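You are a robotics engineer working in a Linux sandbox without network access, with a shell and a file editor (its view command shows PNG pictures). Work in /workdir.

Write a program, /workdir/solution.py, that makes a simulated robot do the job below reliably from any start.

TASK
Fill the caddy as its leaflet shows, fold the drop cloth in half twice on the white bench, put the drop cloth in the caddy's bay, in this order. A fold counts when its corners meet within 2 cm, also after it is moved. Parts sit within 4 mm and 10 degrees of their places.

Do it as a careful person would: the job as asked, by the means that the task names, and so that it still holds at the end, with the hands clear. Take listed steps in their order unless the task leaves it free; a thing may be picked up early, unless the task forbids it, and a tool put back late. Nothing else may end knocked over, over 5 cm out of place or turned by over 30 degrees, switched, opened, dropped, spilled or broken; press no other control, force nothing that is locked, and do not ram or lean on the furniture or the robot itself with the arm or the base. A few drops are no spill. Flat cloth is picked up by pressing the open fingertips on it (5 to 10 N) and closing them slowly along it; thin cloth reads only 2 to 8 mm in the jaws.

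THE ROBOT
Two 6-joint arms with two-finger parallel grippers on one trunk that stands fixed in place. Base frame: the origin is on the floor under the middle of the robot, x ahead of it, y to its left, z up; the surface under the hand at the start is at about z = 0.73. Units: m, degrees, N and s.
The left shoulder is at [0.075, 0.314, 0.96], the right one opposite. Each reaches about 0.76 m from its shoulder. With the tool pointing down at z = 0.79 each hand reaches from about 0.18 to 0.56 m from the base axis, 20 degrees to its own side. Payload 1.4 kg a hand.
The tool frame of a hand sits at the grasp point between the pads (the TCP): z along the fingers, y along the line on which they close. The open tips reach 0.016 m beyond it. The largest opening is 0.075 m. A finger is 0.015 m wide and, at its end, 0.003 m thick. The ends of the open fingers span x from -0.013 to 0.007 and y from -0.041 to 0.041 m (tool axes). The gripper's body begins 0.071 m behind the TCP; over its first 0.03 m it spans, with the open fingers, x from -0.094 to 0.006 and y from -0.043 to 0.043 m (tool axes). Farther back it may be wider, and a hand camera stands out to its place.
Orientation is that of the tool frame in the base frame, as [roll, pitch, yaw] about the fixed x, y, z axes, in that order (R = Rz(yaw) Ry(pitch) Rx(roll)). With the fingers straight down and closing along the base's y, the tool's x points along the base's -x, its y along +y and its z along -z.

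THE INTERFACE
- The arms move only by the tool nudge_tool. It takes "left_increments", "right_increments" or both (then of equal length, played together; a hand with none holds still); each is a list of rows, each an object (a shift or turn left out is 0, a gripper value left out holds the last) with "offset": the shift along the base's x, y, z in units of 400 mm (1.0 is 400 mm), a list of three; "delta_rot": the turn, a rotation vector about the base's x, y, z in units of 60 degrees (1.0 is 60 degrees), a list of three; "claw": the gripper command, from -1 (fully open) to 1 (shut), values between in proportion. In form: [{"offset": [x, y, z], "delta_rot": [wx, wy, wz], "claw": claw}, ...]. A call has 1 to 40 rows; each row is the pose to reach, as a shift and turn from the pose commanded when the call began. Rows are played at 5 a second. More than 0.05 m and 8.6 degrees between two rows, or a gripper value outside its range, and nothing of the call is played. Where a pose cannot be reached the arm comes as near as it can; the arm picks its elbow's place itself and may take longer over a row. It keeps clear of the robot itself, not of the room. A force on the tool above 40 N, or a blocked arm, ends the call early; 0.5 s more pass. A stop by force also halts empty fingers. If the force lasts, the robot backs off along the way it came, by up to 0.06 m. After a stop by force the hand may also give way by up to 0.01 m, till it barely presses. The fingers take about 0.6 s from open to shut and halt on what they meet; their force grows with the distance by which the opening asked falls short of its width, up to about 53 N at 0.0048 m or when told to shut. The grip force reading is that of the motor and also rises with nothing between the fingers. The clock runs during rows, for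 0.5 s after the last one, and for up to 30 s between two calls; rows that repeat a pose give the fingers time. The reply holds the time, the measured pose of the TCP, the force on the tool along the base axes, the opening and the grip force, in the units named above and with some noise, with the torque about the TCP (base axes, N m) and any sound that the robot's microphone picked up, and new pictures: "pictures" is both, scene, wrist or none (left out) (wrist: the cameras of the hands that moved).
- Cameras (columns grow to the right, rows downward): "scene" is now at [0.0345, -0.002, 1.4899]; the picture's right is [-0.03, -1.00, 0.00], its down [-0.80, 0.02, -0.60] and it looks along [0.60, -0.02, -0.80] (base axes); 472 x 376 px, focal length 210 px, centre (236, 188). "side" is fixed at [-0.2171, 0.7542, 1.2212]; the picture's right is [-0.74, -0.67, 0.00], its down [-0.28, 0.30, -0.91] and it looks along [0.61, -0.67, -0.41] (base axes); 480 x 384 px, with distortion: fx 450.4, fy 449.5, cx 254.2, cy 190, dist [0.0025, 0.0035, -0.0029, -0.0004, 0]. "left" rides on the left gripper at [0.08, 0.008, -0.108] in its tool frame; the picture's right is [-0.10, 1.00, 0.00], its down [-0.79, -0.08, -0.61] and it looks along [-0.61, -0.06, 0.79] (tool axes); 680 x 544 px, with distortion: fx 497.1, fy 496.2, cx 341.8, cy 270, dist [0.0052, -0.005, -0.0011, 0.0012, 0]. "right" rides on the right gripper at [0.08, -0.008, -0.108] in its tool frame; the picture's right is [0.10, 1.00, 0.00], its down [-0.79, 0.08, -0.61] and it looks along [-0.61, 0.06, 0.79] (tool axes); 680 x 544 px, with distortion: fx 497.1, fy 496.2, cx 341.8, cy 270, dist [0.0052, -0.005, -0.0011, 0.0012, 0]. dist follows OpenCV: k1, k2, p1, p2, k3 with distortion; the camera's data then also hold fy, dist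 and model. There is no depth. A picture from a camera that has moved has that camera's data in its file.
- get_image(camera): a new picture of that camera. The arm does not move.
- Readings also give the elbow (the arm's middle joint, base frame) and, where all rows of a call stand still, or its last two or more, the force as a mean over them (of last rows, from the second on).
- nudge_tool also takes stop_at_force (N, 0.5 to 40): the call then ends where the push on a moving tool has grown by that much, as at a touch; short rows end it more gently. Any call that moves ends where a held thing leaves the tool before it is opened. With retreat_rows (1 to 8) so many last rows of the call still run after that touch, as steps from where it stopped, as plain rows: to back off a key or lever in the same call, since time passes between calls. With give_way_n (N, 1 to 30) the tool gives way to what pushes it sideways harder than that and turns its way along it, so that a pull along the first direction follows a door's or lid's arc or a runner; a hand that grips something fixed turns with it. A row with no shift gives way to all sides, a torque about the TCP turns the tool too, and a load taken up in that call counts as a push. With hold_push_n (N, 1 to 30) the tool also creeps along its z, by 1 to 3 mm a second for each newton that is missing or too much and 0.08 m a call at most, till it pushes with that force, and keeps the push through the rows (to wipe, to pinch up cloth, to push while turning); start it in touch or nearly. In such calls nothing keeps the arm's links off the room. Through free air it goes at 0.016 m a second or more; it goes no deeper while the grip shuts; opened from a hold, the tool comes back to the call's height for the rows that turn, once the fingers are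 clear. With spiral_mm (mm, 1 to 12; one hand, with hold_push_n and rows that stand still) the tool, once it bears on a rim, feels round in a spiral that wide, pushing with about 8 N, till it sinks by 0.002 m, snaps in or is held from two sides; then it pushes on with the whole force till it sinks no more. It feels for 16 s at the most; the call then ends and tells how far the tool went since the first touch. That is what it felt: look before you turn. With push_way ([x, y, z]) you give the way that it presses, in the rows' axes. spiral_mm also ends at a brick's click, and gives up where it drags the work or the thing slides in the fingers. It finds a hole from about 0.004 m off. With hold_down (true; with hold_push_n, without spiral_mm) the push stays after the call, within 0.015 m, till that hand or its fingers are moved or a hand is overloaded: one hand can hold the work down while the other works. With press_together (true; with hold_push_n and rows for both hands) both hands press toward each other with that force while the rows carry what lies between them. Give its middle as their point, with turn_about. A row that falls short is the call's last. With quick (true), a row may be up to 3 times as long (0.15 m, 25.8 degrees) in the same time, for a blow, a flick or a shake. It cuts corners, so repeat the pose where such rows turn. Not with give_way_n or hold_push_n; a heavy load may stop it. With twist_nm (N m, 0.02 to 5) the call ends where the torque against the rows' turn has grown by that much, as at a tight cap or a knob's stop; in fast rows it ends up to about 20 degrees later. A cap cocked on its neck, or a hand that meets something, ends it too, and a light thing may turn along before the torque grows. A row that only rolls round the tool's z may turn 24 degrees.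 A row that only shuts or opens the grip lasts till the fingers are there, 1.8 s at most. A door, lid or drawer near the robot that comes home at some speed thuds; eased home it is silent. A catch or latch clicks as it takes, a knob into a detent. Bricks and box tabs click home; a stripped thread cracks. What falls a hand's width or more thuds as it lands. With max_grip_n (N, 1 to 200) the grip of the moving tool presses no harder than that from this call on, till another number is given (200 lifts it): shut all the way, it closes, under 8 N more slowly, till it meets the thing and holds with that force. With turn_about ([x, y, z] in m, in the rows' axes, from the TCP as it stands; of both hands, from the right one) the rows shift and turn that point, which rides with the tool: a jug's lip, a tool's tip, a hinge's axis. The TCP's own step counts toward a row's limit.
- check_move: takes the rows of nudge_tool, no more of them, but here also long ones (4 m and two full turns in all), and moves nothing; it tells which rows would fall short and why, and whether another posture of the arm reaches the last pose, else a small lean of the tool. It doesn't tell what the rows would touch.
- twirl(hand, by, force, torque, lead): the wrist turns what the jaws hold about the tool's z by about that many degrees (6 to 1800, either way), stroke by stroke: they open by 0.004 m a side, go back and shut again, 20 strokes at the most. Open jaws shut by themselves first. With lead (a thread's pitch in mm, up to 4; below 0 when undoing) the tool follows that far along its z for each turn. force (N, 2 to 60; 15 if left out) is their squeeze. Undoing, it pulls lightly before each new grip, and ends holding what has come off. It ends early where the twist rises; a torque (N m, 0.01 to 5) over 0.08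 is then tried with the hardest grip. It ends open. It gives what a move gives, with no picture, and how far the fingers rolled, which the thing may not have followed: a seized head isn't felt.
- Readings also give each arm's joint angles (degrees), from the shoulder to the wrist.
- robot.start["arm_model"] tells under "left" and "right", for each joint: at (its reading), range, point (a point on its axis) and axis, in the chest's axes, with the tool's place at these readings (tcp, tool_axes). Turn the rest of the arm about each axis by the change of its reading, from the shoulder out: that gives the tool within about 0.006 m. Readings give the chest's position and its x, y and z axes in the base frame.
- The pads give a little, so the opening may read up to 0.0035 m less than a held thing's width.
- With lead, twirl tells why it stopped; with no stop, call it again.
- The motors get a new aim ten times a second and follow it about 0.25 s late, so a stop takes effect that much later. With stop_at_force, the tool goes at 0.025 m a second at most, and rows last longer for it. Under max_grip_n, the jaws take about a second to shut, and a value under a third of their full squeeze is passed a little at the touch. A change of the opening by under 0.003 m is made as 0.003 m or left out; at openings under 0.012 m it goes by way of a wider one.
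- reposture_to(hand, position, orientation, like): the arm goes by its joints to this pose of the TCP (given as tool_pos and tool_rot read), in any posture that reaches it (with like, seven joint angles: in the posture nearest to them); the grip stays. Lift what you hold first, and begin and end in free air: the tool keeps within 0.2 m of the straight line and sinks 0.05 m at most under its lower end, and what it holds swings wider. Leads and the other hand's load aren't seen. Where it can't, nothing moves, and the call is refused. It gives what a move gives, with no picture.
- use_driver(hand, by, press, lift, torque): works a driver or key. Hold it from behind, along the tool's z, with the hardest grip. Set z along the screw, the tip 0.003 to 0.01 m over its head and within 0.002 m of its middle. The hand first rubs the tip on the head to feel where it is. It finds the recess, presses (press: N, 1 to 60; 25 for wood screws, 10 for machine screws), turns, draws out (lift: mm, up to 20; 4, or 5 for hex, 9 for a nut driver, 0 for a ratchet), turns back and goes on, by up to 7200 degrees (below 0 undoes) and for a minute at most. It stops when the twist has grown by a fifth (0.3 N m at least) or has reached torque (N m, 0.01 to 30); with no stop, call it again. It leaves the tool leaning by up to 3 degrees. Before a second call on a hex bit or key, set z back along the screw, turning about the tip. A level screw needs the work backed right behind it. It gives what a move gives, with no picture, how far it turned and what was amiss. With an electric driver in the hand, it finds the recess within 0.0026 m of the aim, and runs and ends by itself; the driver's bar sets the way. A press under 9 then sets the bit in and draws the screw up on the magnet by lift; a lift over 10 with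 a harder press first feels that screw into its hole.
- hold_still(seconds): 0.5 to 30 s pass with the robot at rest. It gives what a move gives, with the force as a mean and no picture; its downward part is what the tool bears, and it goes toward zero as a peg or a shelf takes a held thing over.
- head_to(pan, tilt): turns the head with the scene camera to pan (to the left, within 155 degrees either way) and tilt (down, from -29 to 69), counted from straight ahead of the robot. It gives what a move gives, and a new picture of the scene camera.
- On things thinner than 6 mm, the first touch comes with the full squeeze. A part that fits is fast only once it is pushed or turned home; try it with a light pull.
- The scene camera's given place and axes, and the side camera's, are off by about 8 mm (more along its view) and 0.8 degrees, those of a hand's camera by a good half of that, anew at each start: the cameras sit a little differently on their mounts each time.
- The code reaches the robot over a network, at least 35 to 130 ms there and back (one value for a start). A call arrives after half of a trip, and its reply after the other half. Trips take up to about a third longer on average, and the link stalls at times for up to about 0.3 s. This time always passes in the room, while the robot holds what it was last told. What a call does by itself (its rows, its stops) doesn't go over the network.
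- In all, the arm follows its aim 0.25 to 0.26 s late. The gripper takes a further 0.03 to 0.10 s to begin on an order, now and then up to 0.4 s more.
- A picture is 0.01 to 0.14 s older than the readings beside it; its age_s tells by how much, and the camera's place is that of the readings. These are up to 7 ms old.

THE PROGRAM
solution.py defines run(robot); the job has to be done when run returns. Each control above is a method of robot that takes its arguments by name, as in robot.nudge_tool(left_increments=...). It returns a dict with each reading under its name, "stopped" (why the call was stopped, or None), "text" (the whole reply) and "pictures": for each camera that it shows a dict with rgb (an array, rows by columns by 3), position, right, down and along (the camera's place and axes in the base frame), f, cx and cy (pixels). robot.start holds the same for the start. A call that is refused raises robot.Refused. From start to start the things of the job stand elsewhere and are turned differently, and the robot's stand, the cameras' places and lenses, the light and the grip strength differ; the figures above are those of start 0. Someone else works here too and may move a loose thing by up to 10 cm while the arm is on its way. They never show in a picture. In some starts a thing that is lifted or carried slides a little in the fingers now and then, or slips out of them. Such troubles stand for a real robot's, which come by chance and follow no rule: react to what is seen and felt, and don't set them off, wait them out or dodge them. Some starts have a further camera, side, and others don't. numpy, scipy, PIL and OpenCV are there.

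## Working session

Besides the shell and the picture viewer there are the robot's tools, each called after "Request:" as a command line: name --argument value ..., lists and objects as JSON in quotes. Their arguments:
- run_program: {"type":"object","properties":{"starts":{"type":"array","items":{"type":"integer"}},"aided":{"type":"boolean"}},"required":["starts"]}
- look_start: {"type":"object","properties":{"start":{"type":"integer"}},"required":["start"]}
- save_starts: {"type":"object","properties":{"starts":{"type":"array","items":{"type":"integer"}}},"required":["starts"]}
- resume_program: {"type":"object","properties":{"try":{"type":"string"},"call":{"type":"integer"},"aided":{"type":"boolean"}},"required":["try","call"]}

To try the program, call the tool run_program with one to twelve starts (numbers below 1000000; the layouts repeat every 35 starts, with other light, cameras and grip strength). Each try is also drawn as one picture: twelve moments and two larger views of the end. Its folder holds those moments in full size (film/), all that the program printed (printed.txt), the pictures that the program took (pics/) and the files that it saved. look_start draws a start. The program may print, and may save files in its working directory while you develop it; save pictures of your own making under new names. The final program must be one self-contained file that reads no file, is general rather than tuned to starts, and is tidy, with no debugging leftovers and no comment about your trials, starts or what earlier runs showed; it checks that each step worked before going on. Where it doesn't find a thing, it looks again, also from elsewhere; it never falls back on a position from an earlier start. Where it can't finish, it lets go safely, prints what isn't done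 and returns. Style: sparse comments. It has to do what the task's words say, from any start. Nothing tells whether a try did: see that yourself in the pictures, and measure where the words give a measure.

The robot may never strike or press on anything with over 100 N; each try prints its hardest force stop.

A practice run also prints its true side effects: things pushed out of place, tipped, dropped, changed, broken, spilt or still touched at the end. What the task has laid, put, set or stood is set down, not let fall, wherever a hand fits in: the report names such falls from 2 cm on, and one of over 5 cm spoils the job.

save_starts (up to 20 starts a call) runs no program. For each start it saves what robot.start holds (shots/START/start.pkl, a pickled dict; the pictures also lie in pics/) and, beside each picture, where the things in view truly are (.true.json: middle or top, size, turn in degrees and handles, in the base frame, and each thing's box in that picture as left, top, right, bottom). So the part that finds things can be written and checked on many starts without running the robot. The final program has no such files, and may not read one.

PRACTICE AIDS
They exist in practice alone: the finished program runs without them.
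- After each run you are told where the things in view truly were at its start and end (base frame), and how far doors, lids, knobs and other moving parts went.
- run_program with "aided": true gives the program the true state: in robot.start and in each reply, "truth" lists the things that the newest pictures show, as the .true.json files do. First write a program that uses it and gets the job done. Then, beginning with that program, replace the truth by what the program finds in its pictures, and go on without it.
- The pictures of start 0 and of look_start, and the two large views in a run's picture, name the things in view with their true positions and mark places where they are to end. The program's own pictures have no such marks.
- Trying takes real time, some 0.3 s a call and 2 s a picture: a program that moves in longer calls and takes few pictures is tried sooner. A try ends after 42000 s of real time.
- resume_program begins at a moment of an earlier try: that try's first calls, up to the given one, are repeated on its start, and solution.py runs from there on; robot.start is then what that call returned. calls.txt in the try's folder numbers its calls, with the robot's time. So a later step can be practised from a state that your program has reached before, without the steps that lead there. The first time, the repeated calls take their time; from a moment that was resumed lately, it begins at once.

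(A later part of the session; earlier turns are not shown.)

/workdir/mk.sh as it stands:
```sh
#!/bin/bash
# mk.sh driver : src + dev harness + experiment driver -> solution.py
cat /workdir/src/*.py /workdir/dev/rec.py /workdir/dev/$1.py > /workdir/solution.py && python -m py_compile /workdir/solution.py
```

```bash
cd /workdir && ls && wc -l src/*.py dev/x12.py dev/xb.py
```

```text
__pycache__
dev
exp
mk.sh
pics
runs
shots
solution.py
src
start0
states
tile.py
v
   119 src/a_base.py
   241 src/b_arm.py
   193 src/c_view.py
   198 src/d_marks.py
   170 src/e_world.py
   150 src/f_hands.py
   269 src/g_parts.py
   143 src/h_grasp.py
   321 src/i_fill.py
    53 src/p_cloth.py
    81 dev/x12.py
    91 dev/xb.py
  2029 total
```

```bash
cd /workdir && cat dev/xb.py
```

```text
if 'Fake' not in globals(): Fake = int
def setup(robot):
    w = fresh_state(Worker, Recorder(robot)); oc = np.array(w.robot.truth['drop cloth']['own_corners'])
    true = Sheet([*oc.mean(0)[:2], bearing(oc[3] + oc[2] - oc[0] - oc[1])]); sh = Sheet(w.world.sheet.place)
    w.mine = lambda p: sh.world(true.local(np.array(p)))
    for c in PAINTS:
        t = w.robot.truth.get(c + ' paint pot')
        if t and not isinstance(robot, Fake): w.world.parts[c] = Part(c, w.mine(t['centre']) - [0, 0, .022])
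    return w
def show(w, tag, cams=('scene',)):
    c, top, op = corners_now(w, cams); log('   CLOTH', tag, w.robot.n, 't %.0f' % w.reply['time'], c.round(3).tolist(), top, op); return w.mine(c)
def plan(w, tips, wishes, *a, **k):
    t = time.time(); poses, lack = fit_attitudes(w.world, tips, wishes, *a, **k)
    dev = lambda R, wish: (lambda d: '%d/%d' % (np.degrees(wrap(d[0])), np.degrees(norm(d[1:]))))(attitude_of(R) - wish)
    log('   GAPS %.3f' % lack, ' | '.join(' '.join(dev(R[i], wishes[arm][i]) for i in ((-1,) if len(R) < 10 else (3, 6, 9, -1))) for arm, (p, R) in poses.items()))
    if lack > .012: raise Trouble('lack')
    return poses
class Nip:
    def __init__(s, a, point, heading, opening, lean, inward=None, tilt=0):
        radial = bearing(point - a.base); s.a, s.point, s.opening, s.slide, s.roll = a, point, opening, np.zeros(3), 0
        s.heading = radial + wrap(heading - radial); s.wish = attitude(s.heading, radians(lean))
        if inward is not None:
            t = radians(tilt); s.slide = opening / 2 * (inward * (2 - cos(t)) - UP * sin(t)); s.roll = np.sign(inward @ level(heading + pi / 2)) * sin(t); s.wish[1:] += t * inward[:2]
def pinch(w, nips, force=6, rows=6, least=0):
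    arms = [n.a for n in nips]
    poses = plan(w, {n.a: n.point - np.outer([1, 0], n.slide) for n in nips}, {n.a: [n.wish] * 2 for n in nips}, [3, .5, .5], .04, {n.a: n.roll for n in nips})
    for n in nips: n.pose = tip_pose(n.point - n.slide, attitude_of(poses[n.a][1][1]))
    at = lambda dz, out=0: {n.a: n.a.raised(n.pose[0] + out * n.a.side * NORTH, n.pose[1], n.pose[0][2] + dz) for n in nips}
    if max(norm(a.pose()[0] - p) for a, (p, R) in at(0).items()) > .07: w.travel(at(.05, .03 * (len(nips) - 1)), openings={n.a: n.opening for n in nips})
    w.reach(at(.015), tries=1, openings={n.a: n.opening for n in nips}); w.reach(at(.006), .0015, speed=.25, pictures='wrist'); note(w, 'over', *arms)
    log('   goal', [n.pose[0] for n in nips], [round(n.opening, 4) for n in nips])
    q0 = {a: a.aim - a.q for a in arms}
    w.move({a: a.line([(p - .004 * UP, R)]) for a, (p, R) in at(0).items()}, .15, free=False); note(w, 'touched', *arms)
    for attempt in range(3):
        goal = {a: push_aim(a, -force * UP) for a in arms}; left = {n.a: min(1, n.a.width / n.opening) for n in nips}
        w.send({a: list(np.linspace(a.aim, goal[a], 4)[1:]) for a in arms}, {a: min(a.width, n.opening) for a, n in zip(arms, nips)}); note(w, 'pressed', *arms)
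        dq = {n.a: n.a.joints(n.a.pose()[0] + n.slide * left[n.a], n.a.pose()[1]) - n.a.q for n in nips}; k = max(2, round(rows * max(left.values()))); t = np.arange(1, k + 1) / k
        ok = w.send({a: list(goal[a] + np.outer(t, dq[a])) for a in arms}, {n.a: n.opening * left[n.a] * (1 - t) for n in nips}); note(w, 'closed', *arms)
        if ok: break
    if arms[-1].width < least:
        show(w, 'thin', (arms[-1].name,)); w.send({a: [a.aim] * rows for a in arms}, {n.a: n.opening * np.arange(1, rows + 1) / rows for n in nips}); w.send({a: list(np.linspace(a.aim, a.q + a.lag[:, 0], 3)) for a in arms})
        w.move({a: a.line([at(.02)[a]]) for a in arms}, .4, pictures='wrist'); show(w, 'undone'); return False
    if ok: w.send({a: list(np.linspace(a.aim, a.q + a.lag[:, 0], 3)) for a in arms}, pictures='wrist')
    note(w, 'eased', *arms); return True
def tip_now(a): p, R = a.pose(); return p + R @ [.001, 0, .0145]
def drape(w, arms, hang, goal, way, spin, back=20, stretch=0, floor=BENCH, high=0, lead=.05, drag=.015, vary=False):
    tips = np.array([tip_now(a) for a in arms]); mid = tips.mean(0); offs = (tips - mid) * [1, 1, 0]; offs += unit(offs) * stretch / 2
    begin = goal - way * (hang + drag + .5 * lead); top = max(floor + hang + .024, high); bent = at_height(begin + way * lead, floor + hang - .018); end = at_height(goal, floor + .009)
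    keys = [(at_height(mid, z), 0) for z in (mid[2], BENCH + .25 * hang, BENCH + .65 * hang, BENCH + hang + .024)]
    keys += [(at_height(mid + t * (begin - mid), top), t) for t in (.33, .66, 1)] + [(at_height(begin, floor + hang + .012), 1)]
    keys += [(bent + t * (end - bent), 1) for t in (0, .25, .5, .75, 1)]
    way_of = {a: np.array([c + about(UP, spin * t) @ off for c, t in keys]) for a, off in zip(arms, offs)}; wishes = {}
    for a in arms:
        now = attitude_of(a.pose()[1]); now[0] = bearing(tip_now(a) - a.base) + wrap(now[0] - bearing(tip_now(a) - a.base))
        wishes[a] = np.array([[now[0] + spin * t, *((about(UP, spin * t) @ [*now[1:], 0])[:2] - radians(back) * way[:2] * np.clip((k - 8) / 4, 0, 1))] for k, (c, t) in enumerate(keys)])
    weights = np.full((len(keys), 3), .4); weights[:, 0] = .8; weights[0] = 10; weights[6:9] = 1.2, .8, .8
    poses = plan(w, way_of, wishes, weights, 0.); first = 1
    for last, speed in ((4, .5), (7, .5), (9, .25), (13, .4)):
        if last == 7 and vary:
            for more in (.008, -.008, 0):
                w.move({a: a.line([(p[3] + more / 2 * unit(off), R[3])]) for (a, (p, R)), off in zip(poses.items(), offs)}, .3); note(w, 'arc 5', *arms); show(w, 'arc', ('side',))
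        w.move({a: a.line(list(zip(p[first:last], R[first:last]))) for a, (p, R) in poses.items()}, speed, rest=2 * (last == 7), pictures='both' if last != 9 else 'scene'); note(w, 'arc %d' % last, *arms); first = last
        show(w, 'arc', ('side',) if last != 13 else ('scene',))
        if last == 4 and min(a.width for a in arms) < .0007: raise Trouble('lost')
    w.grip({a: .024 for a in arms}, 2)
    out = {a: (a.pose()[0] - .025 * a.pose()[1][:, 2] + .012 * way, a.pose()[1]) for a in arms}
    w.move({a: a.line([a.raised(*pose, pose[0][2] + dz) for dz in (.001, .05)]) for a, pose in out.items()}, .4, pictures='wrist')
def room(w):
    b = w.world.board.world([[x, y, 0] for x in (-.075, .075) for y in (-.145, .145)]); c = w.world.caddy.world([[x, y, 0] for x in (-.105, .105) for y in (-.188, .188)])
    return c[:, 1].max(), b[:, 1].min()
THETA = float(os.environ.get('THETA', 52)); CX = float(os.environ.get('CX', .405))
def fold1(w, size, drag):
    sh = w.world.sheet; hx, hy = Sheet.HALF; ex, ey = sh.frame[1].T[:2]; w.park(*w.arms); low, high = room(w)
    C = np.array([max(CX, sh.place[0] - .075), np.clip(0, low + .18, high - .18), BENCH]); m = w.mirror = -1 if C[1] > 0 else 1; way = level(m * radians(THETA)); spin = m * radians(THETA) - sh.place[2]
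    pinch(w, [Nip(a, sh.world([0, a.side * (hy - .016), .001]), bearing(-a.side * ey), size, 15) for a in w.arms]); show(w, 'pinched')
    drape(w, w.arms, hx - .014, C + way * .085, way, spin, 35, lead=.04, drag=drag)
    c = show(w, 'FOLD1', ('side', 'scene')); log('   FOLD1 errors', size, [np.round([(p - q) @ way, (p - q) @ np.cross(UP, way), p[2] - q[2]], 3) for p, q in ((c[0], c[3]), (c[1], c[2]))], 'centre off', ((c.mean(0) + .1 * way - C) @ np.c_[way, np.cross(UP, way)]).round(3))
    if isinstance(w.robot, Fake): c = np.array([C - .1 * way + s * hy * np.cross(UP, way) for s in (1, -1, -1, 1)]) + .003 * UP
    if max(norm(c[0] - c[3]), norm(c[1] - c[2])) > .045: raise Trouble('fold 1 too bad')
    return c
def rel(c, way): return ((c - c.mean(0)) @ np.c_[way, np.cross(UP, way), UP] * 1000).round().astype(int).tolist()
def spread(c): return round(1000 * max(norm(p - q) for p in c for q in c))
def say(w, tag, way, cams=('side',)):
    c = show(w, tag, cams if 'side' in w.robot.start['pictures'] else ('scene',)); log('   >>', tag, spread(c), str(rel(c, way)).replace(' ', ''), 'z %d' % (1000 * (c[:, 2].min() - BENCH))); return c
def heading_now(a): now = attitude_of(a.pose()[1]); radial = bearing(tip_now(a) - a.base); now[0] = radial + wrap(now[0] - radial); return now
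def follow(w, a, tips, wishes, stages, firm=()):
    tips = np.array([tip_now(a)] + tips); wishes = np.array([heading_now(a)] + wishes); weights = np.full((len(tips), 3), .5); weights[:, 0] = 1; weights[0] = 10
    for k in firm: weights[k] = 2, 1, 1
    p, R = plan(w, {a: tips}, {a: wishes}, weights, 0.)[a]; first = 1
    for last, speed, tag in stages:
        w.move({a: a.line(list(zip(p[first:last + 1], R[first:last + 1])))}, speed, rest=3 * (tag == 'hang'), pictures='wrist' if tag in ('hang', 'laid') else 'none'); first = last + 1; note(w, tag, a); yield tag
```

```bash
cd /workdir && cat dev/x12.py
```

```text
exec(open('/workdir/dev/xb.py').read())
def take2(w, c, pre, opening, inside, force):
    side = unit((c[3] - c[2]) * [1, 1, 0]); way = np.cross(side, UP); mid = at_height((c[2] + c[3]) / 2, BENCH + .001); strip = (c[0] + c[1] - c[2] - c[3]) @ way / 2
    a, b = (w.left, w.right) if way[1] > 0 else (w.right, w.left); w.park(*w.arms); fmt = lambda c2: str(((c2 - c) @ np.c_[side, way] * 1000).round().astype(int).tolist()).replace(' ', '')
    pinch(w, [Nip(a, mid + (.18 + strip / 2) * way + .002 * UP, bearing(-way), .042, 25)], force); p, R = a.pose()
    if pre: w.move({a: a.line([(p + pre * UP - pre ** 2 / .36 * way, R)])}, .4)
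    c2 = show(w, 'C up')
    if not isinstance(w.robot, Fake): mid = mid + (c2 - c).mean(0) * [1, 1, 0]
    gap = arms_gap; globals()['arms_gap'] = lambda *k: gap(*k) + .05
    for attempt in range(3):
        nip = Nip(b, mid + (max(strip, 0) + inside) * way, bearing(way), opening + .012 * attempt, 20); pinch(w, [nip], force); w.robot.hold_still(seconds=.5); w.grip({b: 0}, pictures='wrist')
        log('   >> widths', a.width, b.width, (pre, nip.opening, inside, force), fmt(show(w, 'pinched')))
        if .0027 < b.width < .006 or isinstance(w.robot, Fake) or attempt == 2: break
        w.grip({b: .03}, 2); w.move({b: b.line([(b.pose()[0] + .04 * UP, b.pose()[1])])}, .4, pictures='wrist')
    globals()['arms_gap'] = gap
    return a, b, way
def fold2(w, c, *nip):
    a, b, way = take2(w, c, *nip); low, high = room(w); m = w.mirror
    C = np.array([max(.40, w.world.sheet.place[0] - .08), max(low + .135, min(low + .21, high - .125, .02)), BENCH]); e = level(m * radians(-10))
    drape(w, [a, b], .136, C + e * .06, e, m * radians(80) - bearing(way), lead=.04, drag=.02)
    c = say(w, 'FOLD2', e); n = level(m * radians(80)); w.park(w.left)
    if isinstance(w.robot, Fake): c = np.array([C - .073 * e - .1 * n] * 4)
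    return c, e, n
def gather(w, a, c, e, n, bite, inset, h, force, share, squeeze):
    K = at_height(c.mean(0), BENCH); K = K + e * ((c - K) @ e).min(); opening = bite + .008; start = K - .008 * e + inset * n
    radial = bearing(K - a.base); heading = min((radial + wrap(bearing(e) + s * pi / 2 - radial) for s in (1, -1)), key=lambda x: abs(x - radial))
    def at(width, dz=0):
        t = np.arcsin(h / max(width, .02)); outer = start + share * (opening - width) * e
        return tip_pose(outer + width / 2 * (e * cos(t) + UP * sin(t)) + (dz + .0027 * sin(t)) * UP, attitude(heading, radians(10)) + np.r_[0, t * e[:2]])
    log('   GAPS K %.3f' % max(0, .012 - w.world.clearance(hand_spheres(opening)[hand_spheres(opening)[:, 2] < -.01], *at(opening)), .012 - trunk_clearance(a, hand_spheres(opening), *at(opening))))
    w.travel({a: at(opening, .05)}, openings={a: opening}); w.reach({a: at(opening, .018)}, tries=1); w.reach({a: at(opening, .008)}, .001, speed=.25, pictures='wrist'); note(w, 'over', a)
    w.move({a: a.line([at(opening, -.004)])}, .15, free=False); goal = push_aim(a, -force * UP); w.send({a: list(np.linspace(a.aim, goal, 4)[1:])}, max_grip_n=squeeze); note(w, 'pressed', a)
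    log('   >> pressed dz %.1f tilt %.1f' % (1000 * (a.pose()[0][2] - at(opening)[0][2]), np.degrees(attitude_of(a.pose()[1])[1:] @ e[:2] - np.arcsin(h / opening))))
    goal = push_aim(a, -force * UP + 2.5 * share * e); widths = np.linspace(opening, 0, 9)[1:]; dq = np.array([a.joints(*at(x)) for x in widths]) - a.joints(*at(opening))
    turning = (np.arange(6) > 2) & (np.abs(dq[-1]) > .03); goal = np.where(turning, a.q + a.lag[:, 0] + a.lag[:, 1] * np.sign(dq[-1]) + (goal - a.q - a.lag[:, 0]) / 2, goal)
    for part in (slice(0, 4), slice(4, 8)): w.send({a: list(goal + dq[part])}, {a: widths[part]}, pictures='wrist'); note(w, 'closing', a)
    w.send({a: list(np.linspace(a.aim, a.q + a.lag[:, 0], 3))}, {a: 0}); note(w, 'eased', a)
    c = say(w, f'gather {(bite, inset, h, force, share, squeeze)} w {a.width}', e); log('   >> corners from tip', str(((c - tip_now(a)) @ np.c_[e, n] * 1000).round().astype(int).tolist()).replace(' ', ''), 'tip went', round(1000 * ((tip_now(a) - start) @ e)))
    return heading
def held(w, a, e, n):
    p, R = a.pose(); w.move({a: a.line([(p + .07 * UP + .012 * (e + n), R)])}, .4, pictures='wrist'); c = say(w, f'lifted w {a.width}', e)
    return c[:, 2].min() > BENCH + .04 or isinstance(w.robot, Fake), (p, R)
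def free(w, a, e, tag, brush=0):
    w.grip({a: .026}, 3); p, R = a.pose(); w.move({a: a.line([(p - .008 * R[:, 2] - brush * e, R), (p - .05 * R[:, 2] - brush * e, R)])}, .3, pictures='wrist'); return say(w, tag, e)
def carry(w, a, e, n, heading, bite, inset, topple):
    cad = w.world.caddy; bay = cad.world([0, .055, Caddy.FLOOR]); long = cad.frame[1][:, 1]; arm_e, arm_n = .147 - bite, .199 - inset; hang = np.hypot(arm_e, arm_n); options = []
    hand = np.cross(e, n)[2]; s = wrap(heading - bearing(e)); off = lambda p: bearing(p - a.base); far = lambda p: norm((p - a.base)[:2])
    for flip in (1, -1):
        for k in (1, -1):
            n2 = k * long; e2 = flip * hand * np.cross(n2, UP); u = unit(arm_e * e2 + arm_n * n2); end = bay - (.0735 - bite + .008) * e2 - (.0995 - inset) * n2; begin = end + (hang - .03) * u
            h1 = off(end) + wrap(bearing(flip * (e2 + .6 * u)) + s - off(end))
            options.append((max(abs(h1 - off(end)), abs(h1 - off(begin)), .9) + .15 * (flip < 0) + 8 * max(0, far(end) - .53) + 8 * max(0, far(begin) - .52), flip, e2, u, end, begin, h1))
    cost, flip, e2, u, end, begin, h1 = min(options, key=lambda o: o[0]); log('   >> bay cost %.2f flip %d' % (cost, flip))
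    here, now = tip_now(a), heading_now(a); top = BENCH + hang + .07; over = here + .05 * (e + 2 * n) / 2.2; z0 = bay[2] + hang
    tips = [at_height(here + t * (over - here), here[2] + t * (top - here[2])) for t in (.33, .66, 1)] + [at_height(over + t * (begin - over), top + .03) for t in (.33, .66, 1)] + [at_height(begin, z0 - .005)]
    tips += [at_height(begin + t * (end - begin), z0 - .005 + f * (.012 - hang + .005)) for t, f in ((.2, .15), (.5, .45), (.8, .78), (1, 1))]
    wishes = [np.r_[now[0], t * now[1:]] for t in (.66, .33, 0)] + [np.r_[now[0] + t * (h1 - now[0]), 0, 0] for t in (.33, .66, 1, 1)] + [np.r_[h1, t * radians(topple) * e2[:2]] for t in (0, .3, .7, 1)]
    for tag in follow(w, a, tips, wishes, ((3, .5, 'hang'), (7, .5, 'over'), (11, .35, 'laid'))): say(w, tag, e2)
    c = free(w, a, e2, f'BAY topple {topple}'); log('   >> in bay', str((1000 * (cad.local(c) - [0, .055, 0])).round().astype(int).tolist()).replace(' ', ''))
    w.travel({a: w.viewpoint(a, bay, .36, 0, 0, lowest=.88)}, pictures='wrist')
G = [(.06, .012, .0045, 8, 1, 200), (.06, .012, .003, 8, 1, 15), (.06, .014, .006, 8, 1, 15), (.05, .012, .0045, 8, .5, 15), (.064, .018, .0045, 12, .5, 200), (.06, .012, .0045, 8, 0, 15)]
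PLANS = {1: ((.05, .04, .01, 8), (0, 1, 2), 0), 2: ((.05, .034, .012, 8), (1, 2, 4), 20), 3: ((.05, .044, .012, 8), (2, 3, 0), -20), 5: ((.06, .04, .014, 8), (3, 0, 5), 0),
         7: ((.04, .044, .008, 8), (4, 1, 3), 20), 8: ((.06, .036, .01, 6), (5, 2, 0), -20), 12: ((.07, .04, .01, 8), (2, 5, 1), 20), 13: ((.05, .048, .01, 8), (1, 4, 2), 0),
         15: ((.07, .032, .012, 6), (3, 2, 4), -20), 16: ((.05, .04, .012, 10), (0, 3, 1), 0)}
def run(robot):
    w = setup(robot); t0 = time.time(); w.robot.head_to(pan=0, tilt=60); nip, tries, topple = PLANS[START]; a = w.right
    for name in Caddy.HOLES: w.world.parts['seat', name] = w.world.seat(name)
    try:
        c, e, n = fold2(w, fold1(w, .042, .03), *nip); c0 = c
        for k, g in enumerate(tries):
            if spread(c) > 70: raise Trouble('too bad')
            heading = gather(w, a, c, e, n, *G[g]); ok, pose = held(w, a, e, n)
            if ok and (k or START % 2): break
            w.move({a: a.line([(pose[0] + .003 * UP, pose[1])])}, .3); c = free(w, a, e, 'FREE', 0 if ok else .055)
            if ok:
                w.reach({a: (pose[0] + .02 * UP, pose[1])}, openings={a: .04}); w.move({a: a.line([(pose[0] - .004 * UP, pose[1])])}, .2, free=False); w.grip({a: 0}, 4, pictures='wrist'); w.ease(a); ok, pose = held(w, a, e, n)
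                if ok: break
                w.move({a: a.line([(pose[0] + .003 * UP, pose[1])])}, .3); c = free(w, a, e, 'FREE', .055)
        if ok: carry(w, a, e, n, heading, *G[g][:2], topple)
    except Exception: log(traceback.format_exc()); print('ERR')
    finally: log('real %.0f sim %.0f' % (time.time() - t0, w.reply['time']))
```

```bash
cd /workdir && ./mk.sh x12
```

```text
(no output)
```

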